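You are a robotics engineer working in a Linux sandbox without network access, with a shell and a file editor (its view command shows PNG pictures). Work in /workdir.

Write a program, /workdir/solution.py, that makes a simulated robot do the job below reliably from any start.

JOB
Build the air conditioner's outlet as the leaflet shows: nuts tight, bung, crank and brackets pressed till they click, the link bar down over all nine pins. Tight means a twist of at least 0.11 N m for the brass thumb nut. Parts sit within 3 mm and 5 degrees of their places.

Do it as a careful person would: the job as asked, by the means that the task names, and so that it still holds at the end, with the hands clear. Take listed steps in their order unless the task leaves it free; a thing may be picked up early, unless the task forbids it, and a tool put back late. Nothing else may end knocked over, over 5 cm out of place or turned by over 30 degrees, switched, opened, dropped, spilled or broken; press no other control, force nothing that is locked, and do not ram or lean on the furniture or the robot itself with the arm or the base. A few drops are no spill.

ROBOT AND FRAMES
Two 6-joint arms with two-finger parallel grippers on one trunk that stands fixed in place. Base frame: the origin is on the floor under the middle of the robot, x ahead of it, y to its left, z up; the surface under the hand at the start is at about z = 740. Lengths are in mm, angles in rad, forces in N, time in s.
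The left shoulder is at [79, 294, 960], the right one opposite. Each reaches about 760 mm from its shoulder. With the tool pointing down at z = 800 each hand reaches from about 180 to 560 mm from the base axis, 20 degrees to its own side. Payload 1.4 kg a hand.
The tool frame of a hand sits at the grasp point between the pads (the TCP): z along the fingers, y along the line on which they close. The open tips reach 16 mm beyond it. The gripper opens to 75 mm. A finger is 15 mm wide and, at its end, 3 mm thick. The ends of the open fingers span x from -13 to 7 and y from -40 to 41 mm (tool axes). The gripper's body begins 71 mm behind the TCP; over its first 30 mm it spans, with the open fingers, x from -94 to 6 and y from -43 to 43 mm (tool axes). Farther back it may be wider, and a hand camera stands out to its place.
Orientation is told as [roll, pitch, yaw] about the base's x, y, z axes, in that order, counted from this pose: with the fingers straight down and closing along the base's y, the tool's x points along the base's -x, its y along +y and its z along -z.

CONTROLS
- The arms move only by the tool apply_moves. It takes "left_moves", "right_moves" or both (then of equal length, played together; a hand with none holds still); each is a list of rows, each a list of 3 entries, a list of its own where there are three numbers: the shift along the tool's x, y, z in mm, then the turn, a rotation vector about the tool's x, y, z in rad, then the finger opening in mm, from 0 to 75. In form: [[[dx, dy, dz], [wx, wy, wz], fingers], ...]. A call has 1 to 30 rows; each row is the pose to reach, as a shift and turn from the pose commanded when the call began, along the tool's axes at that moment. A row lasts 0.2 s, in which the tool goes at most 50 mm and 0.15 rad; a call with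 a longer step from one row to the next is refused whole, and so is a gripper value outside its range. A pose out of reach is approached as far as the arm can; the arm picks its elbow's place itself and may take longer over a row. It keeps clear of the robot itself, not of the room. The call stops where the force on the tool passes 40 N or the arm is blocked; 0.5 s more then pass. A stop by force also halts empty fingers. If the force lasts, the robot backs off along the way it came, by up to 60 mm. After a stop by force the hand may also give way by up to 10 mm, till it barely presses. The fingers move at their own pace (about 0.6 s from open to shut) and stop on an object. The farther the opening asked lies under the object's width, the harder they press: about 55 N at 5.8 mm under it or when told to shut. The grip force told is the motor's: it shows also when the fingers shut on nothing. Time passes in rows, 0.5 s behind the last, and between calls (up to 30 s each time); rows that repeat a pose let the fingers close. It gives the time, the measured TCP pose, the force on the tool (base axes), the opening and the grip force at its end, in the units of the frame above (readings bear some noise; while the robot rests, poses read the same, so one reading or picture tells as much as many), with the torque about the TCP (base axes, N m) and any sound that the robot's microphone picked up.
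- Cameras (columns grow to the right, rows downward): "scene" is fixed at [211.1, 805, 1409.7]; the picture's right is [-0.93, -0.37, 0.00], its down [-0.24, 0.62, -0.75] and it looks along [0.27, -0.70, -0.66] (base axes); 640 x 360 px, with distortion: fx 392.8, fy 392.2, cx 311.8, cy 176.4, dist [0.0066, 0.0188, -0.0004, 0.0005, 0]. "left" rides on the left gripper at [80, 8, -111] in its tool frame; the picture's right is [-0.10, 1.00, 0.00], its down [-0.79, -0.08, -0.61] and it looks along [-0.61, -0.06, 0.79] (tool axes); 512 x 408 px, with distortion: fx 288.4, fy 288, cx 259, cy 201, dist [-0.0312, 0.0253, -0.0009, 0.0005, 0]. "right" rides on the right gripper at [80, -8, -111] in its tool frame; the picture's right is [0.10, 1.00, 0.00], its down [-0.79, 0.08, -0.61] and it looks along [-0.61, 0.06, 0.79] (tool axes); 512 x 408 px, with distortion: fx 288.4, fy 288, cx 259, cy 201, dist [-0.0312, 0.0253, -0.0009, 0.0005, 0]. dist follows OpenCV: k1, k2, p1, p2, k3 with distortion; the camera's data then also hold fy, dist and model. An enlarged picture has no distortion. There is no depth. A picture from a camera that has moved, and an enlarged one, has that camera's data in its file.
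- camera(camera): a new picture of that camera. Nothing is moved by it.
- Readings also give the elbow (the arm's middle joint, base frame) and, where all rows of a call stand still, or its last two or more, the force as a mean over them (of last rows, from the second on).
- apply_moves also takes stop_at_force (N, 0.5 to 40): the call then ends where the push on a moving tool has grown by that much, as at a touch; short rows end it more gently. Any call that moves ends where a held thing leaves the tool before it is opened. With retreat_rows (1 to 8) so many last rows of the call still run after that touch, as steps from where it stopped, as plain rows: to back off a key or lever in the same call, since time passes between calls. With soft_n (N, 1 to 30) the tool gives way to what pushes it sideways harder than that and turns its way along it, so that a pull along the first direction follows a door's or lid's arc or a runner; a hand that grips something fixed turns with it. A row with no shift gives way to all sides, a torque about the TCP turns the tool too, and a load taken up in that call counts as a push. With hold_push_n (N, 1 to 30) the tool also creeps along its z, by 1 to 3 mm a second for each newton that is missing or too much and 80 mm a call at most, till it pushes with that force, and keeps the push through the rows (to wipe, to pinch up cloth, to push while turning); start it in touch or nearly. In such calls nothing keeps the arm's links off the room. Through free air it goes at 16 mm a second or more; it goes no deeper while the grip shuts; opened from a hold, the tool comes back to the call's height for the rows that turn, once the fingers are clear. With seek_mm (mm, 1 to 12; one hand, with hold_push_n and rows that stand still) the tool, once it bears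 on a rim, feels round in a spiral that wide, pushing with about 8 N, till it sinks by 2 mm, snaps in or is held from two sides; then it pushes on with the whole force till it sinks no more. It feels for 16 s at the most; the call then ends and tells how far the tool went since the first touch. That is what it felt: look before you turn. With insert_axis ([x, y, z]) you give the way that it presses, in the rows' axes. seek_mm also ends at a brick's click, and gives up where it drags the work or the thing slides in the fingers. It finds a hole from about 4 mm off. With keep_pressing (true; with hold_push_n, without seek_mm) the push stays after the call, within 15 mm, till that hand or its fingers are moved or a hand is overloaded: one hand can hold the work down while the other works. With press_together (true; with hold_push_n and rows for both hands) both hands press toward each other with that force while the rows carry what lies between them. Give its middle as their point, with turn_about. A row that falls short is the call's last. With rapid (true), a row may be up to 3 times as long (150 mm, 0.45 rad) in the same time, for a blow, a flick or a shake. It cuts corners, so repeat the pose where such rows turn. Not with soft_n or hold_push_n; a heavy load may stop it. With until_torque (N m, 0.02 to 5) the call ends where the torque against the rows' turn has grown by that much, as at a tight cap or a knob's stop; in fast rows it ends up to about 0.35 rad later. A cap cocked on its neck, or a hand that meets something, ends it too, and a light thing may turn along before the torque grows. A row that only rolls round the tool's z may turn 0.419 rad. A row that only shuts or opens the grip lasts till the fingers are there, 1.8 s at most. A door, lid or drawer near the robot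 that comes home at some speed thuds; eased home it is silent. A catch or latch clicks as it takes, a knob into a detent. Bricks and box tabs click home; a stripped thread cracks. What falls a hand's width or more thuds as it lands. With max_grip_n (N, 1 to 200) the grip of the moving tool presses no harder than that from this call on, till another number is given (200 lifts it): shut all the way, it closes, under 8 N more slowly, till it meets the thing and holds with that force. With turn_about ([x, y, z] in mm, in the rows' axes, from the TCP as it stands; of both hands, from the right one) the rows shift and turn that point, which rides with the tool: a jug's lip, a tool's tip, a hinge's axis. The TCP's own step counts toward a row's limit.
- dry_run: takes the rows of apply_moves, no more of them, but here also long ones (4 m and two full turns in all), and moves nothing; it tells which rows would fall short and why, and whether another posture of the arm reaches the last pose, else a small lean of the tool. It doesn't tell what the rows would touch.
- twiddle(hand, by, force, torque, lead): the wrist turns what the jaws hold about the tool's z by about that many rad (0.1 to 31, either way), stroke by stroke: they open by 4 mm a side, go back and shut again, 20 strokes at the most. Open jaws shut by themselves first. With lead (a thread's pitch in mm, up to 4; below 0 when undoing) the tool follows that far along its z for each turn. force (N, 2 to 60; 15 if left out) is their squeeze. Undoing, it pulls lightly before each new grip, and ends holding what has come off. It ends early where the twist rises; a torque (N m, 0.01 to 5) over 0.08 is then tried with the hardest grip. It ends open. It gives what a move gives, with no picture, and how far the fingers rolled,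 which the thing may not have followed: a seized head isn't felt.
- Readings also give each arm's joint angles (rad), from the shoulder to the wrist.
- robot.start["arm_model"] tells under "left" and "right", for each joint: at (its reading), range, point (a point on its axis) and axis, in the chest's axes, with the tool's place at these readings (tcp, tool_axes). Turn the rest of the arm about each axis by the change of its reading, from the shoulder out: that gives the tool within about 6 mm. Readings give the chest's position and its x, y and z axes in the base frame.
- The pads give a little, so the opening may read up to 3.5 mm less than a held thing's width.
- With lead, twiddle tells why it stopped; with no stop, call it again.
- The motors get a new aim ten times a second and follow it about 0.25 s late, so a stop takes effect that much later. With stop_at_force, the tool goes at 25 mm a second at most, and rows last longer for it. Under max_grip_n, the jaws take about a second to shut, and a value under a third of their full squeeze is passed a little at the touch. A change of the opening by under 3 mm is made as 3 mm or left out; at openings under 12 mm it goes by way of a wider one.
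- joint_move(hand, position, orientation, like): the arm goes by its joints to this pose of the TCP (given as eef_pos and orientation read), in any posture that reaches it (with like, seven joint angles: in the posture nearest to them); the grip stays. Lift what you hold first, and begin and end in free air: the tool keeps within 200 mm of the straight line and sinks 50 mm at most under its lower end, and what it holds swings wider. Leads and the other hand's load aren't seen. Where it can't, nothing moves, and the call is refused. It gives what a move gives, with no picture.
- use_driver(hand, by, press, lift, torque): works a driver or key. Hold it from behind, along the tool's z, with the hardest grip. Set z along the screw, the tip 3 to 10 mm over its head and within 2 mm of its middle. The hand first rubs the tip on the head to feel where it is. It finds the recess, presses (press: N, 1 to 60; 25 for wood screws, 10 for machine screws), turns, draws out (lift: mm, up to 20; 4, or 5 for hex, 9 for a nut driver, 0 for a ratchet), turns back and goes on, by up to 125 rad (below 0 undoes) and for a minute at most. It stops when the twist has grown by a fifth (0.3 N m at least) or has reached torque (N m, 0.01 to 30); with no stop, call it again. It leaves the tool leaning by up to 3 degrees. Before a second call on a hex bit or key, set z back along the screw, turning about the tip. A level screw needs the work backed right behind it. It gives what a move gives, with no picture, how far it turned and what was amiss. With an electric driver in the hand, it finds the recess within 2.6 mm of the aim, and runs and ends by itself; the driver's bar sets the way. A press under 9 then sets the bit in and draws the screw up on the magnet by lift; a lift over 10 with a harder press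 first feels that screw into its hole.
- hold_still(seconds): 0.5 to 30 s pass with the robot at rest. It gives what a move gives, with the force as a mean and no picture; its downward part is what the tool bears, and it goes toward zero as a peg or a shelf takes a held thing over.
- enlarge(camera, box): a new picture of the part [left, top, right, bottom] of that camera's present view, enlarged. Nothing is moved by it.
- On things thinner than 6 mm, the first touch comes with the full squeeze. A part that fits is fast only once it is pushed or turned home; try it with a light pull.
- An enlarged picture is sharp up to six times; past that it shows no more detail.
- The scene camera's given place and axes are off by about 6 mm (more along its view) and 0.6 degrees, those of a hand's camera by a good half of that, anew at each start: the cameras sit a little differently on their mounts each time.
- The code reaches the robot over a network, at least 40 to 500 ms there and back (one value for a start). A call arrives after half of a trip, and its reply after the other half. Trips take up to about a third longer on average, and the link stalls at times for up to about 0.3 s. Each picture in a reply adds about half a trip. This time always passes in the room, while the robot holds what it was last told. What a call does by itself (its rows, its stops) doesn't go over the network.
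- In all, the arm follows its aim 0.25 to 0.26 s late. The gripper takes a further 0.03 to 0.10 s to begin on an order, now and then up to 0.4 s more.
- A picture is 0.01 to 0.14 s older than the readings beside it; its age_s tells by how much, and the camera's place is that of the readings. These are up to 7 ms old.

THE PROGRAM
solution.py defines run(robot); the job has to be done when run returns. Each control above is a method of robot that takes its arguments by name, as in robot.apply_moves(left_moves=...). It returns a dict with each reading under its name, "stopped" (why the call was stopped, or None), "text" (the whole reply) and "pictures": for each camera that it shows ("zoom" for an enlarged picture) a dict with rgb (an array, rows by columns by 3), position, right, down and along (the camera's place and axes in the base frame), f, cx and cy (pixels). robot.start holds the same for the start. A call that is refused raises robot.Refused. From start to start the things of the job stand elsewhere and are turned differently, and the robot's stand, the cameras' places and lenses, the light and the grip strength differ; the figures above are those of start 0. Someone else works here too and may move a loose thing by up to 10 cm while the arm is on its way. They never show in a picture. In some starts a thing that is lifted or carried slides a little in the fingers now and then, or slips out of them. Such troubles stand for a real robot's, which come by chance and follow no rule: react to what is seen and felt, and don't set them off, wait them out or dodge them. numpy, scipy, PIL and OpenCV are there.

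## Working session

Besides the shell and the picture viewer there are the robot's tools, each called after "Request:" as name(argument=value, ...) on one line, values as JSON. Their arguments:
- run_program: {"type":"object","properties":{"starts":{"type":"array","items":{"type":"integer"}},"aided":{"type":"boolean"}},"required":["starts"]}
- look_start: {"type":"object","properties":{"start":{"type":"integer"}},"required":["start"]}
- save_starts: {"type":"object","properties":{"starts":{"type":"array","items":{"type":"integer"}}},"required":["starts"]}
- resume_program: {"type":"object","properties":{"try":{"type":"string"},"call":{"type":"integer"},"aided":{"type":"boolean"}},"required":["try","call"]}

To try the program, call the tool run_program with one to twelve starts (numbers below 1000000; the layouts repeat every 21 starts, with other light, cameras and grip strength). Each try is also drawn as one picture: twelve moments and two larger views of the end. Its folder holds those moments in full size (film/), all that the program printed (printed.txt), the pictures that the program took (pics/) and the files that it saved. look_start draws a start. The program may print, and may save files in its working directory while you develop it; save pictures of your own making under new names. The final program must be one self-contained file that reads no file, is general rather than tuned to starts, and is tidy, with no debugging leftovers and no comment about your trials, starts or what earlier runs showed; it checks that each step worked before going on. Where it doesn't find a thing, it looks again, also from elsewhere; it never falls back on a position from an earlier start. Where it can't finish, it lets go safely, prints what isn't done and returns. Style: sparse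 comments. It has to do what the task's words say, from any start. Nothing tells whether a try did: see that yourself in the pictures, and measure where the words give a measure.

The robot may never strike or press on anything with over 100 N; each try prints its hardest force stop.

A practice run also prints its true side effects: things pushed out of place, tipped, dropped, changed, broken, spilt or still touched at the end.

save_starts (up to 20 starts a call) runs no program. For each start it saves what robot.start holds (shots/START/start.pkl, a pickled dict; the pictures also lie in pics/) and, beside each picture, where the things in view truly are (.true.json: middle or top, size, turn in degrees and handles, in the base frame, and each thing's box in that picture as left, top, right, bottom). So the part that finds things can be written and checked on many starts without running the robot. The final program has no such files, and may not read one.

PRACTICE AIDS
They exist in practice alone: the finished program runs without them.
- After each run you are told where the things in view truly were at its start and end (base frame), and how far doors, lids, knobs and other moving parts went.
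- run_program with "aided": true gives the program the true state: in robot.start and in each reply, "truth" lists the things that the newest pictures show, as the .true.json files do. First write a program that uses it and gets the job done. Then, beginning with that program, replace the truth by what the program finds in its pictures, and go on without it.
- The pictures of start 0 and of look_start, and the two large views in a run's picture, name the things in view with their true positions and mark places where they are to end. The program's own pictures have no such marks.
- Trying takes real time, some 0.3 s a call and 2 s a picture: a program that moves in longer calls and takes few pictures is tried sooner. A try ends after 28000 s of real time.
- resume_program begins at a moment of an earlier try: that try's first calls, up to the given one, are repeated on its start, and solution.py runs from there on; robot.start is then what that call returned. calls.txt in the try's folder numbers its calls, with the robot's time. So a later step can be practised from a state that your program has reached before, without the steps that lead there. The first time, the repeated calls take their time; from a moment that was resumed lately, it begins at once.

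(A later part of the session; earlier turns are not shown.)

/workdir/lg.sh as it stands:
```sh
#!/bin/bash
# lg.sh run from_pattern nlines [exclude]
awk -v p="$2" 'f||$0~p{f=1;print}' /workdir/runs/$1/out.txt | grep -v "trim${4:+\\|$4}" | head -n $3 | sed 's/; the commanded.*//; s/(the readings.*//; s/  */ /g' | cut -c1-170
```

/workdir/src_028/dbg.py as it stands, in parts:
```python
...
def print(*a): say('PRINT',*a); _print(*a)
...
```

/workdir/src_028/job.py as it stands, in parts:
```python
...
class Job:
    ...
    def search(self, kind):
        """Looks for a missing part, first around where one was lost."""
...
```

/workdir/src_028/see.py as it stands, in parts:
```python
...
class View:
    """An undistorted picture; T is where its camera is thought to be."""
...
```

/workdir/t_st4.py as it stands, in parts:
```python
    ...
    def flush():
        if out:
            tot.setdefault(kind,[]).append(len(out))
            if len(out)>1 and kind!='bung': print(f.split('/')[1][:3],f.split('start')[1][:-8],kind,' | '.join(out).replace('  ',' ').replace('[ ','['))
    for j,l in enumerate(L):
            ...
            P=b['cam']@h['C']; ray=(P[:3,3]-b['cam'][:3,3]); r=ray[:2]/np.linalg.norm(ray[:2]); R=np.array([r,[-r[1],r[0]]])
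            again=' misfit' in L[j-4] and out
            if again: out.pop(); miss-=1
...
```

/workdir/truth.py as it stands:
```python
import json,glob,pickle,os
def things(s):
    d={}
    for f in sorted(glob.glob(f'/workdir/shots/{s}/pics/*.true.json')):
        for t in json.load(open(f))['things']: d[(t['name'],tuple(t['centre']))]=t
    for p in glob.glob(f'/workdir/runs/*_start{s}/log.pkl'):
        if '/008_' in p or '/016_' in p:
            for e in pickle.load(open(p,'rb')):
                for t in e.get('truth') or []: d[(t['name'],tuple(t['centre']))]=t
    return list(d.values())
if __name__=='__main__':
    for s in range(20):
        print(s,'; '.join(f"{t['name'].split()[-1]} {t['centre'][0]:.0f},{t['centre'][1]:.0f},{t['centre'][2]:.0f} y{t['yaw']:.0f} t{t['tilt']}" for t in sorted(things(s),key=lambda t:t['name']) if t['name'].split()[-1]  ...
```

```bash
cd /workdir && sed -i "s/again=' misfit' in L\[j-4\] and out/again=out and lastdip==j-4; lastdip=j/; s/kind!='bung'/kind not in ('bung','louvre')/" t_st4.py && python t_st4.py | cut -c1-160
```

```text
025 10 motor [-1.  0.2] s-1.5 | [1.4 0.2] s5.3
025 10 vane [-0.3 0.6] s0.9 | [0.8 -0.2] s5.3
025 11 motor [-1.3 0.4] s-1.4 | [0.6 -0.8] s4.2
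025 11 link [0.9 5. ] s-1.4 | [-0.6 -0.3] s7.1
025 14 crank [0.6 -2.1] s-1.1 | [-0.5 0. ] s4.2
025 19 vane [-0.1 0.3] s0.6 | [0.5 -0.5] s3.6
025 2 motor [2.7 -2.8] s-1.6 | [0.8 0.3] s5.4
025 3 vane [4.1 -1. ] s-1.7 | [5.1 -0.6] s-1.7 | [2.9 -0.9] s-1.7 | [6.8 -1.4] s-1.7 | [0.5 0.1] s-1.5 | [5.4 1.2] s-1.4 | [4. -2.2] s-1.4 | [8.9 -1. ] s-1.4
025 3 vane [1.1 0.7] s1.0 | [4.9 1.3] s-0.5 | [-2.  0.1] s5.4
025 4 nut [2. 0.9] s0.1 | [5.2 -0.1] s-0.9 | [3.2 -0.2] s-1.6 | [6.7 0.9] s-1.1 | [-0.1 -1.1] s-1.7 | [0.3 1.4] s4.1
025 4 link [-2.2 0.3] s1.0 | [-0.5 -0.3] s6.4
025 4 bracket [-0.2 0.2] s0.5 | [0.5 -0.2] s3.7
025 4 bracket [-0.7 -0.6] s-0.1 | [2.1 -0.1] s-0.8 | [-3.2 -0.1] s3.4
025 7 vane [2.8 -1.4] s-0.5 | [1.9 -1.4] s-1.1 | [-0.4 -1.6] s-1.2 | [2.5 -1. ] s-1.3 | [-2.4 -1.5] s-1.2 | [1.2 -1.5] s-1.5 | [1.8 -1.7] s-1.1 | [6. -2.] s-1.2
026 42 nut [0. 0.3] s-0.6 | [1.5 0.2] s4.2
026 42 nut [-1.9 0.5] s-1.1 | [-0.1 -0.4] s6.2
026 42 vane [1.2 -1.6] s-0.2 | [3.4 -2.5] s-0.4 | [-0.7 -4.4] s-0.4 | [2.8 -1.7] s-0.3 | [-1.4 -0. ] s5.3
026 44 crank [0.1 -1. ] s-0.4 | [-0.1 0.6] s5.2
026 45 crank [-0.7 -0.9] s-0.7 | [-0.1 0.2] s6.4
026 45 vane [0.8 -0.2] s0.8 | [-0.3 0.4] s6.8
026 46 vane [0.8 2.3] s-1.3 | [-1.5 0.4] s3.7
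026 46 bracket [0.6 -0.5] s-0.6 | [0.3 -0. ] s6.2
026 47 crank [-0.5 -0.4] s-0.5 | [0.5 -0.2] s4.6
026 49 nut [0.9 -0.3] s-1.6 | [-0.8 0.3] s5.0
026 49 link [3.4 -0.6] s-0.2 | [2. -0.5] s3.1
026 51 vane [0. 0.8] s1.1 | [1.2 0.3] s3.6
026 51 vane [-0.4 1. ] s0.0 | [-0.1 -0.2] s4.6
026 54 vane [0.5 2.9] s-0.7 | [0.2 -0.2] s5.6
026 54 link [2. -1.4] s-1.1 | [0.5 -0.9] s5.1
026 57 nut [-0.3 0.1] s-0.5 | [1. 1.] s4.6
026 57 bracket [0.1 -0.2] s1.5 | [-0.3 0.1] s4.7
026 59 vane [-3.3 -2.2] s0.1 | [-4.4 -2.9] s0.2 | [-6.7 -3.5] s0.0 | [0.8 -2.9] s-0.2 | [-5.8 -1.8] s0.0
026 59 bracket [0.4 -0.4] s0.2 | [3.9 1.3] s5.5
027 2 bracket [-0.1 -1.8] s-0.8 | [-1.7 -0.1] s4.2
027 2 bracket [0.1 0.1] s3.0 | [0.7 -0.3] s5.3
027 3 bracket [0.9 0.8] s0.9 | [0.1 -0.2] s6.9
027 3 bracket [0.5 0.9] s1.8 | [-0. -0.5] s5.2
027 3 vane [-1.4 -3.3] s-0.1 | [-0.5 -0.6] s3.6
028 63 nut [0.3 -1.1] s-0.4 | [0.8 0.2] s4.1
028 63 bracket [1.3 -0.6] s-2.5 | [0.1 0.2] s4.9
028 64 crank [0.9 -1.6] s-0.3 | [0.1 0.1] s5.8
028 65 vane [0.4 1.1] s1.9 | [1.9 0.3] s4.6
028 67 motor [-1.4 -1.5] s-2.1 | [-0.2 0. ] s3.6
028 68 vane [1.6 -0.8] s-0.1 | [2. -1.3] s-0.4 | [0.6 -1.1] s-0.4 | [4.9 -0.7] s-0.2 | [-1.1 -0.6] s0.3 | [2.9 0.8] s0.3 | [2.4 -1.7] s-0.2 | [5.7 -0.9] s0.0 | 
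028 68 vane [0.2 -0.9] s0.7 | [3.4 -0.2] s0.4 | [0.9 0. ] s0.8 | [4.4 0.3] s0.2 | [-2.5 -0.9] s0.2 | [0.6 0.3] s4.9
028 68 vane [0.8 10.6] s-2.2 | [-0.7 10.6] s-2.4 | [-3.8 9.5] s-2.1 | [-2.  7.9] s-1.2 | [-6.2 3.9] s1.1 | [-4.6 3.8] s2.3 | [-2.5 6.5] s-2.9 | [0.2 8.1] s-0.2 
028 68 vane [-0.5 3.8] s-5.0 | [2. 8.9] s-2.8 | [-3.6 6.4] s-4.9 | [3.5 9.5] s-2.2 | [-2.5 8.2] s-1.6 | [2.4 8.6] s-0.1 | [1.5 5. ] s-2.7 | [3.9 4.7] s-3.2 | [-
028 68 vane [5.2 10.3] s-2.1 | [3.2 8.9] s-1.0 | [1.4 7.2] s-0.3 | [1.7 8.6] s-2.4
028 68 vane [0.7 6.8] s-5.9 | [4.1 9.7] s-2.8 | [0.4 9.7] s-2.3 | [5.2 7.8] s-3.2
028 68 vane [28.  0.4] s-37.6 | [30.7 -5.3] s-36.7 | [26.2 -5. ] s-36.5 | [31.7 -10.7] s-35.2 | [-14.  1.9] s5.9
028 68 vane [0.9 2.4] s0.4 | [0.9 -0.1] s3.7
028 69 vane [-0.5 0.7] s1.8 | [1.8 0.3] s4.6
028 69 vane [1.9 1. ] s-0.6 | [1.9 2.2] s-0.9 | [-1.9 0.5] s4.0
028 70 nut [1.2 -0.5] s-1.8 | [-0.2 -0.1] s6.5
028 71 vane [0.6 1.5] s0.9 | [0.6 0.4] s6.6
028 71 vane [-2.  1.9] s1.0 | [1. 0.1] s5.7
028 71 vane [-1.2 -0.8] s1.4 | [0.7 -0.2] s6.0
028 71 vane [1.3 0.8] s-1.0 | [0.1 0. ] s3.7
028 71 bracket [2.4 -0.6] s1.2 | [-0.3 0.4] s4.5
028 72 vane [1.1 2.3] s0.3 | [-0.1 -0.3] s4.9
028 72 bracket [1.2 -1. ] s-2.2 | [3.3 1.7] s5.1
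028 74 link [-0.2 -7.1] s-1.2 | [-0.7 -8.4] s-1.2 | [-2.6 -8.2] s-1.1 | [1.7 -8.3] s-1.6 | [-4.6 -8.2] s-1.6 | [0.4 -6.4] s-1.3 | [-0.3 -12.6] s-1.3 | [3.3 -11.
028 74 link [0. -10.9] s-3.1 | [0.3 -12.2] s-2.4 | [-2.4 -9.5] s-2.2 | [3.1 -11. ] s-2.0 | [-2.8 -11.9] s-2.6 | [0.8 -8.7] s-2.2 | [1.3 -13.3] s-0.8 | [4. -11.]
028 74 link [-0.9 -6.2] s-1.7 | [-1.2 -5.7] s-2.0 | [-2.6 -6.6] s-1.8 | [1.1 -7.9] s-2.2 | [-5.3 -6.5] s-1.9 | [-0.6 -4. ] s-1.8 | [-1.3 -6.5] s-2.4 | [3. -6.9]
028 74 link [-1. -8.8] s-1.0 | [-1.3 -8.7] s-1.6 | [-2.8 -8.9] s-1.1 | [0.7 -8.7] s-1.3 | [-5.2 -11.4] s-1.4 | [-0.6 -8.4] s-2.3 | [-1.8 -12.8] s-0.9 | [3.7 -9.
028 74 link [0.6 -10. ] s-0.7 | [0.8 -10.9] s-1.7 | [-1.2 -12.3] s-1.1 | [1.6 -11.3] s-1.7 | [-3.6 -11.7] s-1.2 | [0.6 -9.2] s-1.0 | [0.4 -13.2] s-2.5 | [4.6 -1
028 74 link [6.5 -5.1] s-6.1 | [7. -4.2] s-5.9 | [4.8 -3.9] s-6.0 | [8. -4.3] s-5.8 | [2.4 -3.9] s-5.9 | [6.3 -2.7] s-6.1 | [6.2 -4.5] s-5.9 | [10.4 -3.7] s-6.2
028 74 link [-0.9 -8.1] s-1.4 | [-0.9 -9.5] s-1.5 | [-2.7 -8.6] s-1.1 | [1.5 -11.6] s-1.6 | [-4.5 -10.1] s-2.1 | [-0.7 -7.8] s-1.4 | [-1.6 -13.6] s-0.7 | [4.4 -
028 74 link [-2.4 -8.4] s-1.5 | [-1.9 -8.2] s-2.2 | [-3.7 -8.7] s-2.6 | [0.5 -9.3] s-2.3 | [-5.3 -8.3] s-2.4 | [-1.8 -6.2] s-2.3 | [-1.1 -13.1] s-1.0 | [3.2 -8.
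028 74 link [-0.1 -11. ] s-2.8 | [0.5 -12.1] s-1.9 | [-2.7 -9.4] s-2.2 | [2.2 -11.1] s-2.3 | [-2.2 -12.5] s-1.6 | [-0.4 -8.2] s-2.6 | [0.3 -14.7] s-2.0 | [4.6 -
bung [ 0 24  6  1  0  2  0  0  1]
motor [ 0 28  4]
nut [ 0 56  6  0  0  0  1]
crank [ 0 27  5]
vane [  0 263  16   2   2   3   1   0   2   2   1]
link [ 0 19  4  0  0  0  0  0  0  9]
bracket [ 0 39 11  1]
louvre [ 0  0 21  3  2  0  0  0  0  1]
```

```bash
cd /workdir && ./lg.sh 028_start73 'FIT bung' 175 ' ! ' | awk 'NR>14' | cut -c1-130 | head -110
```

```text
 164 c70 at [-1.8 1.4 32.3] [ 0.2 -0.1 -0. ] F [ 0. -0.5 2.2]
 169 c72 v35 see base 0.81/88 s13 [-1. 0.7 0.4 0. -0.1 0.2] 
 169 c72 v35 held bung 1.00/31 s2 [ 0.7 -0. -1.1 -0.3 0.1 0.5] 
 169 c72 at [ 0.8 -0.9 10.1] [-0.1 -0. -0.4] F [2.1 1.1 1.7]
 169 c72 misfit [ 1.8 10.1]
 172 c74 v36 see base 0.95/79 s0 [ 0.5 0.2 -0.6 0.2 -0.1 -0.1] 
 172 c74 v36 held bung 1.00/32 s1 [ 0.5 -0.1 -0.8 -0.3 0. 0.4] 
 172 c74 at [ 1.6 -1.7 4.7] [-0.5 -0.6 -0.5] F [1.8 1.6 4.7]
 172 c74 misfit [2.2 5.2]
 200 c96 v37 see base 0.49/328 s5 [-3.2 0.9 0.2 0. -0.1 -0.1] BAD
 209 c99 v38 see base 0.86/253 s14 [ 5.6 -2.1 0.2 -0. -0.2 -1.5] 
 217 c102 v39 see base 0.97/345 s3 [ 2.4 0.3 0.1 0.1 0.1 -0.3] 
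 220 c104 v40 see base 1.00/89 s12 [-0. 0.8 1.3 0. -0.2 0. ] 
 220 c104 v40 held bung 0.94/40 s7 [ 5.3 -0. -4.2 -0.2 16.8 -0.1] 
 220 c104 at [ 4.5 -2.9 15.1] [ -8.6 -14.6 0.1] F [2.9 2.9 0.1]
 225 c106 v41 see base 0.97/123 s3 [ 1.1 -0.5 0.4 0. -0.2 -0.1] 
 225 c106 v41 held bung 0.90/36 s4 [ 0.1 0.1 0.4 -0.2 2.6 -0.1] 
 225 c106 at [ 1.5 0.7 12.1] [-1.3 -2.1 -0.2] F [-5. -2.5 0.6]
 228 c108 v42 see base 0.78/128 s2 [ 0.5 0.2 0.5 0.1 -0.1 0. ] 
 228 c108 v42 held bung 0.90/36 s1 [ 0.1 0. -0.1 -0.2 0.7 -0.1] 
 228 c108 at [ 1.3 -0.2 11.4] [-0.7 -0.8 -0.2] F [-2.2 -0.7 -0.9]
 228 c108 misfit [ 1.3 11.5]
 237 c111 v43 see base 0.90/111 s3 [ 2.9 -1. 0.7 -0. -0.8 -0.1] 
 237 c111 v43 held bung 0.90/37 s0 [ 0.2 -0. -0.2 -0.1 0.4 -0.1] 
 237 c111 at [-0.2 -0. 4.3] [-0.3 -0.3 -0.1] F [4.5 3.6 1.2]
 237 c111 misfit [3. 3.2]
 266 c135 v44 see base 0.61/310 s3 [-12.1 1.3 0.4 0.1 -0. -0. ] 
 273 c137 v45 see base 0.62/116 s7 [-1.7 -0.3 0.3 -0.1 0.2 -0. ] 
 273 c137 v45 held bung 0.88/36 s1 [ 0.4 -0. -0.5 -0.2 0.6 -0.1] 
 273 c137 at [ 1.1 -1.3 9.4] [-0.2 -0.4 0.1] F [ 5.7 3.4 -3.7]
 276 c139 v46 see base 0.08/137 s3 [ 0.5 -0.5 -0.2 -0. -0. -0. ] BAD
 276 c139 v46 held bung 0.84/36 s0 [ 0.3 -0. -0.4 -0.1 0.4 -0.1] 
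 276 c139 at [ 0.1 -0.9 11.2] [-0.2 -0.1 0.2] F [-4.2 -2.4 -1.7]
 276 c139 misfit [ 0.9 11.2]
 286 c142 v47 see base 0.92/106 s3 [ 2.5 -0.9 1.1 0.3 -1.1 -0.1] 
 286 c142 v47 held bung 0.76/37 s0 [ 0.1 -0. -0.2 -0.1 0.1 -0.1] 
 286 c142 at [-0.6 -0.2 3.4] [-0.2 0.1 0.3] F [-2. -0.9 -1.7]
 286 c142 misfit [3. 1.7]
 315 c166 v48 see base 0.65/306 s5 [-11.2 -1.5 0.8 0.1 0. 0.1] 
 315 c166 put_back
 315 c166 refuges [('[ 322.7 -439.8 740.1] y-0 t0', 0, np.float64(2.5)), ('[ 308. -332. 755.] y0 t0', 0, np.float64(3.0))]
 315 c166 place w 15.3 53.8
 327 c169 v49 held bung 0.88/33 s0 [ 0. -0. -0.1 -0.1 0.1 -0.1] 
 327 c169 at [ 2.6 -1.7 26.6] [-0.3 -0.5 0. ] F [-1.7 -0.6 0.7]
 330 c171 v50 held bung 0.89/39 s0 [ 0.1 -0. -0.3 -0.3 -0. -0.1] 
 330 c171 at [ 4.1 -14.5 16.3] [-3.9 -0.8 -0.3] F [-1.8 -1.4 23.3]
 334 c172 placed F [-4.2 0. 33.2]
 334 c172 release w 15.3
 338 c174 PRINT again: the bung does not go in
 343 c176 v51 see parts block 0.23/64 s1 [ 0.3 -1.1 -0.3 -0.1 0. -0.2] BAD
 343 c176 forget nut [ 370.5 -368. 755. ] y0 t0
 343 c176 forget crank [ 372.4 -412.4 746.5] y-94 t90
 343 c177 v52 see bung 0.34/65 s11 [ 8.7 -16.8 0.9 -3.3 -0.7 0. ] BAD
 343 c177 examine bung False [ 325.8 -457.3 750.6] y165 t5 w0.00
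 348 c179 v53 see parts block 0.42/83 s3 [ 1.2 -1.4 -0.8 -0.3 -0. -0.2] BAD
 348 c180 v54 see bung 0.90/80 s19 [ 4.6 -13.8 8.6 1.2 0.3 0.2] 
 348 c180 examine bung True [ 331.7 -469. 754.1] y165 t4 w0.00
 353 c183 v56 see bung 0.96/78 s8 [-1.8 -3.1 1.6 -0.4 0.2 0.1] 
 353 c183 carry bung right w17.0 cost4.3 from [ 329.2 -468.9 782.1] y45 t4 to [492.5 -18.4 771.3] y-31 t0 base
 358 c185 v57 see bung 1.00/52 s0 [ 0.1 0.2 0.3 -0.1 0.4 0.1] 
 362 c187 v58 see bung 1.00/52 s1 [ 0.1 -0.5 0.4 -0.1 0.4 0. ] 
 365 c189 v59 see bung 0.95/81 s1 [0.1 0.2 0.3 0.5 0.6 0.2] 
 375 c195 v60 held bung 0.93/43 s2 [ 0.8 -0.1 -1.9 0.3 0. -0.7] 
 375 c195 picked inhand [-0.3 0.1 0.1 0.2 -0.2 -0.6]
 375 c195 place w 15.3 53.7
 387 c199 v61 see base 0.05/336 s0 [-0.3 0.1 0. 0. 0. 0.4] BAD
 397 c202 v62 see base 0.07/219 s5 [-4.8 0.3 -0.7 -0. 0.3 0.1] BAD
 403 c204 v63 see base 0.01/111 s0 [-0.1 -0. -0. -0. 0. 0. ] BAD
 409 c206 v64 see base 0.04/192 s1 [-1.9 0.9 -0.1 0. 0.1 0. ] BAD
 415 c208 v65 see base 0.05/115 s1 [-1.7 0. -0.2 -0. 0.1 -0.1] BAD
 422 c211 v66 see base 0.04/337 s0 [-1.2 0.4 0.1 0. 0. 0.3] BAD
 433 c214 v67 see base 0.06/211 s7 [-7. 0.7 -0.7 -0. 0.3 0.4] BAD
 439 c216 v68 see base 0.02/112 s1 [ 0.8 2.3 0.3 0.1 -0.1 -0.1] BAD
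 444 c218 v69 see base 0.04/187 s3 [-5. 0.9 -0.4 0. 0.2 -0. ] BAD
 451 c220 v70 see base 0.06/107 s8 [-5.9 0.1 -0.6 -0. 0.2 -1.3] BAD
 451 c220 put_back
 451 c220 refuges [('[ 329.8 -470. 756.1] y165 t4', 0, np.float64(2.7)), ('[ 336. -328. 754.9] y0 t0', 0, np.float64(3.3))]
 451 c220 place w 15.3 53.2
 460 c222 v71 held bung 0.93/28 s0 [ 0.3 -0. -0.5 -0. 0.1 -0.1] 
 460 c222 at [-0.5 -0.2 25.4] [-0.1 0.2 0.3] F [-0.7 -0.1 1.1]
 463 c224 v72 held bung 0.94/30 s0 [ 0.2 0. -0.3 -0. 0. -0.1] 
 463 c224 at [ 0.3 -0.6 8.5] [-0.1 0.2 0.2] F [-0.8 0.7 0.9]
 466 c225 placed F [ 0.2 -1.9 9.4]
 466 c225 release w 15.3
 471 c227 PRINT again: the base does not lie as it did
 473 c229 v73 see parts block 0.29/57 s7 [ 0. -2.8 -0.7 -0.2 0.1 -0.5] BAD
 473 c230 v74 see bung 0.42/70 s2 [ 0.5 -5.4 -1.6 1.7 -0.1 -0. ] BAD
 473 c230 examine bung False [ 329.8 -470.3 758.6] y-120 t4 w0.00
 478 c232 v75 see parts block 0.44/70 s4 [ 0.7 -1.7 -1.1 -0.3 0.1 -0.2] BAD
 478 c233 v76 see bung 0.44/81 s2 [-1.3 -6.5 -0.8 -0.5 1.8 -0. ] BAD
 478 c233 examine bung False [ 329.8 -470.3 758.6] y-120 t4 w0.00
 484 c236 v78 see bung 0.56/76 s2 [ 1. -4.2 -2.9 1.1 0.7 -0.1] BAD
 484 c236 examine bung False [ 329.8 -470.3 758.6] y-120 t4 w0.00
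 492 c238 v79 see parts block 0.44/126 s5 [-2.1 -2.8 0.4 -0.2 0.2 -0.1] BAD
 492 c238 forget nut [ 229.5 -406.8 740. ] y-0 t0
 492 c239 v80 see bung 0.38/76 s2 [ 0.7 -7.4 -1.2 -0.1 0.8 -0. ] BAD
 492 c239 examine bung False [ 329.8 -470.3 758.6] y-120 t4 w0.00
 492 c239 forget bung [ 329.8 -470.3 758.6] y-120 t4
 492 c239 PRINT again: the bung is not where it seemed to be
 492 c239 search bung
 498 c241 v81 see parts block 0.28/61 s6 [-0.3 -2.4 -0.6 -0.2 0.1 -0.4] BAD
 502 c243 v82 see parts block 0.54/111 s4 [-1.5 -2.2 -0.6 -0.3 0.1 -0.1] BAD
 587 c284 thing base [451. -38.2 739.7] y-91 t0 w0.95
 587 c284 thing louvre [343.9 -42.3 761. ] y93 t0 w0.92
 587 c284 thing link bar [271. -46.1 759.4] y-87 t0 w0.88
 587 c284 thing rack [317. -44.4 740. ] y93 t0 w0.79
 587 c284 thing vane block [398. 242.2 740.2] y0 t0 w0.85
 587 c284 thing parts block [ 378.3 -345. 739.9] y6 t0 w0.76
 587 c284 thing leaflet [638.9 12.1 743.8] y-90 t1 w0.92
 587 c284 thing vane [218.7 130.8 739.8] y-170 t1 w1.46
```

```bash
cd /workdir && python - <<'E'
import glob,re,numpy as np
ys=[];cr=[];bar=[]
for f in sorted(glob.glob('runs/02[5-8]_start*/out.txt')):
    L=open(f).read().split('\n'); row=[]
    for l in L:
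        m=re.search(r'measure (vane|crank|link bar) \[(.*?)\] \[(.*?)\]',l)
        if m:
            p=[float(x) for x in m.group(2).split()]; e=[float(x) for x in m.group(3).split()]
            {'vane':ys,'crank':cr,'link bar':bar}[m.group(1)].append(p+e)
ys=np.array(ys);cr=np.array(cr);bar=np.array(bar)
print(len(ys),np.histogram(np.abs(ys[:,5]),[0,1,2,2.5,3,3.5,4,5,10,200])[0])
print(len(cr),np.round(cr[:,5],1))
print(np.round(bar[:,0]+13.5,1))
E
grep "measure vane\|measure crank\|measure link" runs/028_start70/out.txt | cut -c1-80
```

```text
468 [454   9   0   1   2   0   0   0   2]
32 [-0.1 -0.8 -0.3  0.  -0.2 -0.1 -0.7 -0.2  1.   0.2 -0.5 -1.  -0.4 -0.6
 -0.6 -0.9 -0.2 -0.6  0.3  1.2 -0.4 -0.3 -0.2 -1.1 -0.4  0.6 -1.1  0.
 -0.2 -1.  -0.1 -0.7]
[ 0.5  0.1  1.  -0.5  0.4  0.8  0.6 -0.3 -0.3 -1.3 -1.6 -0.1 -0.6  0.3
 -0.3 -0.8  0.1  0.4 -0.7 -0.1  0.   0.4  0.5  0.   0.9  0.9 -1.1 -1.
 -0.3  0.5  0.1  1.   1.1  1.3  1.1  0.8  1.   0.9  0.   0.2 -0.9 -1.3]
1202 c605  measure crank [157.4  13.2  26. ] [-0.1 -0.2 -0.2] ray [-0.  -6.2  7.
1310 c663  measure vane [-65.5  12.7   5.4] [ 1.3 -0.  -0.2] ray [-0.  -6.9  7.2
1361 c697  measure vane [-104.8   12.9    5.4] [ 0.1  0.1 -0. ] ray [-0.  -6.3  
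1414 c729  measure vane [-144.9   12.9    5.4] [0.2 0.1 0. ] ray [ 0.  -5.9  8.1
1468 c765  measure vane [-185.5   12.8    5.3] [-0.1  0.1  0.1] ray [-0.  -6.5  
1532 c800  measure vane [95.3 12.9  5.1] [ 0.1 -0.1  0.1] ray [ 0. -6.  8.] base
1583 c828  measure vane [55.2 12.9  5.2] [ 0.  -0.  -0.3] ray [-0.1 -8.5  5.3] b
1698 c886  measure vane [15.2 12.9  5. ] [-0.1  0.  -0.1] ray [-0.  -7.5  6.6] b
1804 c945  measure vane [-24.9  12.9   5.3] [ 0.  -0.   0.1] ray [-0.  -7.4  6.7
1804 c947  measure vane [-66.1  12.6   5.3] [-0.1 -0.  -0.1] ray [ 2.  -7.3  6.6
1804 c949  measure vane [-105.3   12.8    5.3] [-0.4  0.   0.1] ray [ 3.7 -6.9  
1814 c953  measure vane [-144.8   12.8    5.6] [0.2 0.1 0.1] ray [ 0.  -5.7  8.2
1814 c955  measure vane [-185.5   12.7    5.2] [-0.3  0.1  0.2] ray [ 1.8 -5.6  
1823 c959  measure vane [95.5 12.8  5.2] [-0.3 -0.  -0.3] ray [-3.  -8.3  4.8] b
1823 c961  measure vane [55.3 13.   5.1] [-0.4 -0.  -0.6] ray [-1.1 -8.6  5. ] b
1823 c963  measure vane [15.5 13.1  5. ] [-0.1 -0.1 -0.4] ray [ 0.9 -8.6  5. ] b
1834 c967  measure vane [-25.8  12.8   5.4] [-0.3  0.   0. ] ray [-2.2 -6.5  7.2
1881 c994  measure link bar [-12.5  30.1  61.5] [-0.3 -0.2  0.2] ray [ 9.4 -0.  
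2137 c1151  measure link bar [-12.6  30.1  61.5] [0.5 0.  0.3] ray [ 6.9 -4.   6
```

```bash
cd /workdir && cat off.py; ./lg.sh 028_start65 'v28[3-5] ' 12; ls runs/028_start65/pics | sed -n '570,580p'
```

```text
from dev import *
from truth import things
import time
def prep(run):
    L=load(run); told={}
    for e in L:
        h=e['hand']; v=e['view']; v.hand=h
        if h not in told: told[h]=inv(read_pose(h,e['read']))@campose(e['pic'])
        v.read=campose(e['pic'])@inv(told[h]); v.q=read_joints(h,e['read']); v.opening=e['read'][h+'_opening']
    return L
def startof(run): return pickle.load(open('/workdir/shots/%s/start.pkl'%run.split('start')[1],'rb'))
def block_view(B,v):
    v.T=B.mount(v.hand); v.blocked=silhouette(gripper_solids(v.opening),v,np.eye(4),3)
def calibrated(run):
    L=prep(run); B=Belief(startof(run))
    for h in SIDE: B.match_fingers(h,[e['view'] for e in L if e['hand']==h and e['name'] in('g75','gz75','gz20')])
    tr=[t for t in L[0]['truth'] if t['name']=='air outlet base'][0]; base=Thing(BASE); B.put(base,pose(tr['centre'][:2]+[740])@rot_z(tr['yaw']*DEG),(1,1,.2,.05,.05,1))
    V=[e['view'] for e in L if e['name'] in('base','survey')]
    for v in V:
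        block_view(B,v); B.move_to(v.hand,v.q); f=B.match(v,base)
        if f.amount>10 and f.score>.5: B.accept(v,f)
    for v in V: v.T=B.camera(v)
    return B,base,V,L
def mosaic(V,z=745,x0=150,x1=850,y0=-560,y1=640,k=1):
    ys,xs=np.meshgrid(np.arange(y1,y0,-1/k),np.arange(x1,x0,-1/k)); P=np.stack([xs,ys,0*xs+z],-1)
    best=np.zeros(xs.shape); im=np.zeros(xs.shape+(3,),np.uint8)
    for v in V:
        uv=v.project(P); r=v.T[:3,3]-P; w=(r[...,2]/np.linalg.norm(r,axis=2))*v.free(uv)*(apply(inv(v.T),P)[...,2]>30)
        m=w>best; im[m]=sample(v.raw,uv)[m]; best=np.maximum(best,w)
    return im[:,:,::-1].copy()
if __name__=='__main__':
    mont([mosaic(calibrated(r)[2]) for r in sys.argv[1:]],1,'v/a.png')
def pic(run,name):
    P=json.load(open(f'/workdir/runs/{run}/pics/{name}.json')); P['rgb']=cv2.imread(f'/workdir/runs/{run}/pics/{name}.png')[:,:,::-1]; return P
def runof(s): return f'008_start{s}' if s<10 else f'016_start{s}'
1902 c860 v283 see vane 0.57/135 s4 [ 0.2 -0.6 -0.6 0.1 0.3 0. ] 
1906 c862 v284 see vane 0.25/169 s1 [-0.2 -0.1 -0.2 0. 0.3 0.2] BAD
1917 c867 release w 0.0
1921 c869 PRINT again: the fingers did not close on the vane
1926 c872 v285 see base 0.85/24 s0 [-0.2 -0.3 0. -0. 0. -0. ] 
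1926 c872 v285 see vane block 0.82/82 s3 [ 0.9 -0.6 0.2 0. -0.1 0. ] 
1926 c872 forget vane [339.5 151.9 742.1] y48 t75
1926 c872 forget vane [339.5 151.9 742.1] y48 t75
1926 c872 PRINT again: the vane is not where it seemed to be
1926 c872 search vane
1929 c874 v286 see base 0.97/52 s1 [-0.6 -0.9 0.2 -0.1 0. -0.1] 
1929 c874 v286 see vane block 0.84/115 s1 [-0. -0.2 0.6 0.1 -0. -0. ] 
1499_left.png
1503_right.json
1503_right.png
1505_right.json
1505_right.png
1507_right.json
1507_right.png
1509_right.json
1509_right.png
1511_right.json
1511_right.png
```

```bash
cd /workdir && python - <<'E'
import glob,cv2,numpy as np,os
fs=sorted(glob.glob('runs/028_start65/pics/*.png'),key=lambda f:int(os.path.basename(f).split('_')[0]))
ims=[cv2.imread(fs[n+2]) for n in (282,284,285,286,287,288)]
print([os.path.basename(fs[n+2]) for n in (282,284,285,286,287,288)])
ims=[cv2.resize(i,(512,408)) for i in ims]
cv2.imwrite('v/a.jpg',np.vstack([np.hstack(ims[:3]),np.hstack(ims[3:])]),[1,85])
E
```

```text
['918_zoom.png', '922_zoom.png', '932_left.png', '934_left.png', '936_left.png', '938_left.png']
```

View /workdir/v/a.jpg

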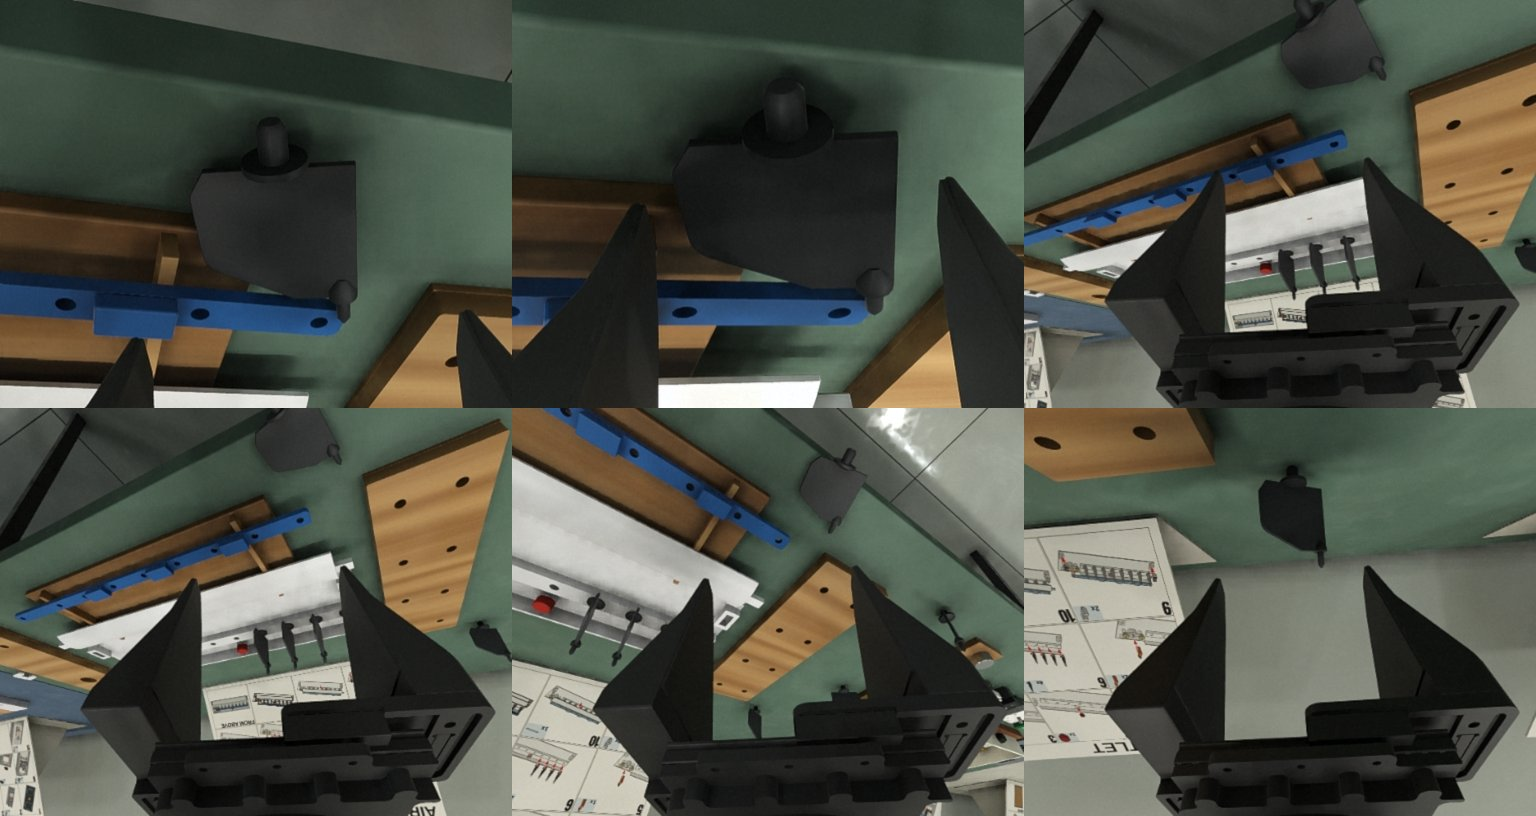

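```bash
cd /workdir && sed -n 1,60p src/see.py | grep -n "img\|raw" ; grep -n "tint" src/see.py; python - <<'E'
import cv2,numpy as np
exec(''.join(open(f'src/{f}.py').read() for f in 'kin see parts belief arm scene'.split()))
import json
def load(n):
    P=json.load(open(f'runs/028_start65/pics/{n}.json')); P['rgb']=cv2.imread(f'runs/028_start65/pics/{n}.png')[:,:,::-1]; return View(P,np.eye(4))
for n,pts in (('932_left',[(305,55),(285,45),(150,240),(300,130),(60,40),(270,255)]),('934_left',[(295,35),(160,235),(150,130)]),('936_left',[(322,80),(100,130),(430,90),(470,252),(20,170)])):
    v=load(n); 
    w=np.percentile(v.img.reshape(-1,3),97,axis=0); print(n,w)
    for u,vv in pts:
        c=v.img[vv-2:vv+3,u-2:u+3].mean((0,1))/w; print('  ',(u,vv),c.round(3),cv2.cvtColor(np.float32([[c]]),cv2.COLOR_RGB2HSV)[0,0].round(2))
E
sed -n '/^def locate/,$p' src/see.py
```

```text
9:        img = np.ascontiguousarray(picture['rgb'])
15:                                                 img.shape[1::-1], cv2.CV_32FC1)
16:            img = cv2.remap(img, mx, my, cv2.INTER_CUBIC, borderMode=cv2.BORDER_REPLICATE)
17:        self.raw = img
18:        self.img = cv2.GaussianBlur(img.astype(np.float32), (0, 0), 0.8)
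19:        self.h, self.w = img.shape[:2]
27:            gx, gy = (cv2.Sobel(self.img, cv2.CV_32F, *d, scale=1 / 8) for d in ((1, 0), (0, 1)))
55:def sample(img, uv):
57:    return cv2.remap(img, uv[..., 0], uv[..., 1], cv2.INTER_LINEAR, borderMode=cv2.BORDER_REPLICATE)
300:def locate(shape, view, T, cov, pivot, tint=None, **how):
301:    """Like fit, but searches as far as cov allows; tint marks the pixels of the shape's colour."""
307:        if tint is not None:
311:                share = 0.5 + 0.5 * np.average(sample(tint.astype(np.float32), inner)[0], weights=length[contour] + 1e-6)
932_left [203.32794 202.48592 193.8281 ]
   (305, 55) [0.229 0.237 0.246] [2.1157e+02 7.0000e-02 2.5000e-01]
   (285, 45) [0.239 0.244 0.25 ] [2.1214e+02 5.0000e-02 2.5000e-01]
   (150, 240) [0.119 0.125 0.124] [1.7804e+02 4.0000e-02 1.2000e-01]
   (300, 130) [0.195 0.252 0.227] [154.01   0.23   0.25]
   (60, 40) [0.057 0.062 0.056] [1.1232e+02 9.0000e-02 6.0000e-02]
   (270, 255) [0.613 0.616 0.623] [2.2427e+02 2.0000e-02 6.2000e-01]
934_left [206.21341 205.58214 199.21033]
   (295, 35) [0.242 0.247 0.253] [2.1167e+02 4.0000e-02 2.5000e-01]
   (160, 235) [0.11  0.114 0.11 ] [1.2555e+02 4.0000e-02 1.1000e-01]
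   (150, 130) [0.211 0.234 0.186] [88.48  0.2   0.23]
936_left [205.7093  203.8821  197.59584]
   (322, 80) [0.292 0.3   0.304] [2.0067e+02 4.0000e-02 3.0000e-01]
   (100, 130) [0.916 0.925 0.925] [1.7749e+02 1.0000e-02 9.3000e-01]
   (430, 90) [0.531 0.554 0.522] [1.0425e+02 6.0000e-02 5.5000e-01]
   (470, 252) [0.439 0.409 0.345] [40.75  0.21  0.44]
   (20, 170) [0.995 1.002 1.005] [2.0162e+02 1.0000e-02 1.0100e+00]
def locate(shape, view, T, cov, pivot, tint=None, **how):
    """Like fit, but searches as far as cov allows; tint marks the pixels of the shape's colour."""
    def edges(T):
        return edge_points(shape, view, T, how.get('outline', False), how.get('screens', ()))

    def worth(found):
        share = 1.0
        if tint is not None:
            k, uv, n, length, contour = edges(found.T)
            if contour.any():
                inner = (uv - 2.5 * n)[None, contour]
                share = 0.5 + 0.5 * np.average(sample(tint.astype(np.float32), inner)[0], weights=length[contour] + 1e-6)
        return found.score * found.amount ** 0.3 * share

    best, most = Fit(T, cov, 0.0, 0.0), 0.0
    draws = np.random.default_rng(0).standard_normal((4, 6)) @ np.linalg.cholesky(cov).T
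    for draw in [np.zeros(6)] + [s * d for d in draws for s in (1, -1)]:
        guess = T @ pivot @ exp(draw) @ inv(pivot)
        k, uv, n, length, contour = edges(guess)
        if len(k) < 8:
            break
        C = inv(view.T) @ guess @ pivot
        pts = apply(inv(pivot), shape.points[k])
        A = np.stack([(view.pixels(apply(C @ exp(d), pts)) - uv) / d.sum() for d in np.diag(0.01 * MM_DEG)], 2)
        mean = A.mean(0)
        spread = mean @ cov @ mean.T + np.eye(2)
        rest = math.sqrt(np.einsum('pik,kl,pil->p', A - mean, cov, A - mean).mean())
        reach = min(max(2.0 * rest + 2.5, 4.0), 22.0)
        reaches = [reach] + [r for r in (15, 10, 7, 4.5) if r < 0.8 * reach] + [3, 2]
        shifts = []
        if spread.trace() > 4:
            shifts = slides(view, uv, n, length * np.where(contour | shape.rim[k], 1, 0.4), spread, min(1 + 0.6 * rest, 6))
        for d in shifts + [np.zeros(2)] * all(np.hypot(*d) > 3 for d in shifts):
            start = guess @ pivot @ exp(cov @ mean.T @ np.linalg.solve(spread, d)) @ inv(pivot)
            found = fit(shape, [view], T, cov, pivot, reaches, start=start, **how)
            found.worth = worth(found)
            if found.worth > most:
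                best, most = found, found.worth
        if best.score > 0.88 or rest < 3:
            break
    return best
```

```bash
cd /workdir && for r in 028_start65 027_start2 025_start2 026_start44 028_start66 028_start67 028_start70 026_start57 026_start59; do echo $r; grep -n "shortfall\| haul\|thing base\|thing rack" runs/$r/out.txt | head -14 | sed 's/  */ /g' | cut -d' ' -f4-12 | tr '\n' ';' | cut -c1-520; echo; done
```

```text
028_start65
thing base [689.6 -0.5 739.8] y-89 t0 w0.90;thing rack [489.8 15.9 740. ] y81 t0 w0.88;shortfall 132;shortfall 0;shortfall 90;shortfall 96;haul 140 ('right', '[ 651.2 -196.6 764.3] y-179 t30',;thing base [562.3 -2. 739.6] y-91 t0 w0.90;thing rack [438.3 17. 740. ] y89 t0 w0.94;shortfall 0;shortfall 0;base [560.7 3.6 739.4] y-91 t0 w0.90;rack [437.5 17.3 740. ] y89 t0 w0.94;base [560.9 3.7 739.4] y-91 t0 w0.90;

027_start2
thing base [693. 5.8 739.9] y-89 t0 w0.90;thing rack [493.6 22.5 740. ] y81 t0 w0.85;shortfall 90;shortfall 0;shortfall 90;shortfall 90;haul 98 ('right', '[ 654.5 -190.3 764.5] y-179 t30',;thing base [609.8 5.3 739.7] y-92 t0 w0.90;thing rack [479.2 23.3 739.9] y86 t0 w0.82;shortfall 30;shortfall 0;haul 38 ('right', '[ 565.9 -188.6 764.9] y178 t10',;thing base [587.3 3.5 739.4] y-95 t0 w0.90;thing rack [463.9 25.6 740. ] y85 t0 w0.93;

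025_start2
thing base [691.3 9. 739.7] y-88 t0 w0.89;thing rack [491.5 24.8 740. ] y81 t0 w0.93;shortfall 48;thing base [690.2 11.7 739.7] y-88 t0 w0.89;thing rack [490.7 24.8 739.8] y-99 t0 w0.75;shortfall 48;thing base [689.8 11.8 739.6] y-88 t0 w0.89;thing rack [490. 25.6 739.8] y81 t0 w0.75;shortfall 48;thing base [689.2 11.4 739.6] y-88 t0 w0.89;thing rack [489.3 25.4 739.8] y-99 t0 w0.74;shortfall 48;thing base [688.7 11.8 739.6] y-88 t0 w0.89;thing rack [488.8 25.6 739.8] y81 t0 w0.73;

026_start44
thing base [692.7 8.1 739.9] y-88 t0 w0.92;thing rack [493.2 23.3 740. ] y81 t0 w0.93;shortfall 138;shortfall 0;shortfall 90;shortfall 90;haul 146 ('right', '[ 655.2 -188.2 764.5] y-178 t30',;thing base [561.1 5.6 739.6] y-92 t0 w0.92;thing rack [437.4 25.2 740.1] y88 t0 w0.94;shortfall 0;shortfall 0;base [504.2 -33.9 739.6] y-109 t0 w0.91;rack [436.5 25.5 740.1] y88 t0 w0.94;base [504.2 -33.8 739.6] y-109 t0 w0.91;

028_start66
thing base [572.4 -40. 739.8] y-94 t0 w0.93;thing rack [409.4 -45.5 739.8] y90 t0 w0.85;shortfall 0;shortfall 24;shortfall 0;shortfall 0;haul 32 ('right', '[ 579.8 -120. 762.6] y86 t15',;thing base [542.8 -40.7 739.6] y-95 t0 w0.93;thing rack [406.2 -49.8 740. ] y89 t0 w0.85;shortfall 0;shortfall 0;thing base [542.9 -40.9 739.7] y-95 t0 w0.93;thing rack [406.2 -49.8 740. ] y89 t0 w0.85;0;

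028_start67
thing base [548.2 -65.7 739.7] y91 t0 w0.93;thing rack [389.6 -78. 740. ] y94 t0 w0.91;shortfall 0;shortfall 0;shortfall 36;shortfall 48;haul 44 ('right', '[ 535.7 -112.9 763.1] y91 t5',;thing base [507. -66.6 739.4] y90 t0 w0.93;thing rack [381. -78.6 739.9] y91 t0 w0.81;shortfall 0;shortfall 0;

028_start70
thing base [569.3 -46.6 739.8] y-87 t0 w0.93;thing rack [413.7 -51.7 739.9] y-90 t0 w0.85;shortfall 6;shortfall 42;shortfall 0;shortfall 0;haul 40 ('left', '[519.3 145.9 763.4] y-177 t5', np.float64(18.0));thing base [535.7 -46.2 739.6] y-85 t0 w0.93;thing rack [406.3 -53.5 740. ] y93 t0 w0.81;shortfall 0;shortfall 0;

026_start57
thing base [579.1 93.3 739.5] y-90 t0 w0.94;thing rack [431.6 94.1 739.9] y-93 t0 w0.80;shortfall 18;shortfall 42;shortfall 0;shortfall 0;haul 40 ('left', '[540.6 288.5 762.9] y180 t5', np.float64(18.0));thing base [546.2 94.6 739. ] y-89 t0 w0.94;thing rack [421. 93.8 739.9] y91 t0 w0.92;shortfall 0;shortfall 0;6;14 ('right', '[ 494.7 -104.4 764. ] y178 t25',;base [536.2 87.4 738.7] y-93 t0 w0.94;

026_start59
thing base [573.8 96.8 739.9] y-90 t0 w0.83;thing rack [420.3 93.9 739.9] y-88 t0 w0.95;shortfall 0;shortfall 18;shortfall 0;shortfall 0;haul 26 ('left', '[586.7 145. 763. ] y-90 t10',;thing base [554.5 96.4 739.8] y-89 t0 w0.83;thing rack [420.3 93.8 739.9] y-88 t0 w0.77;shortfall 0;shortfall 0;shortfall 0;
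```

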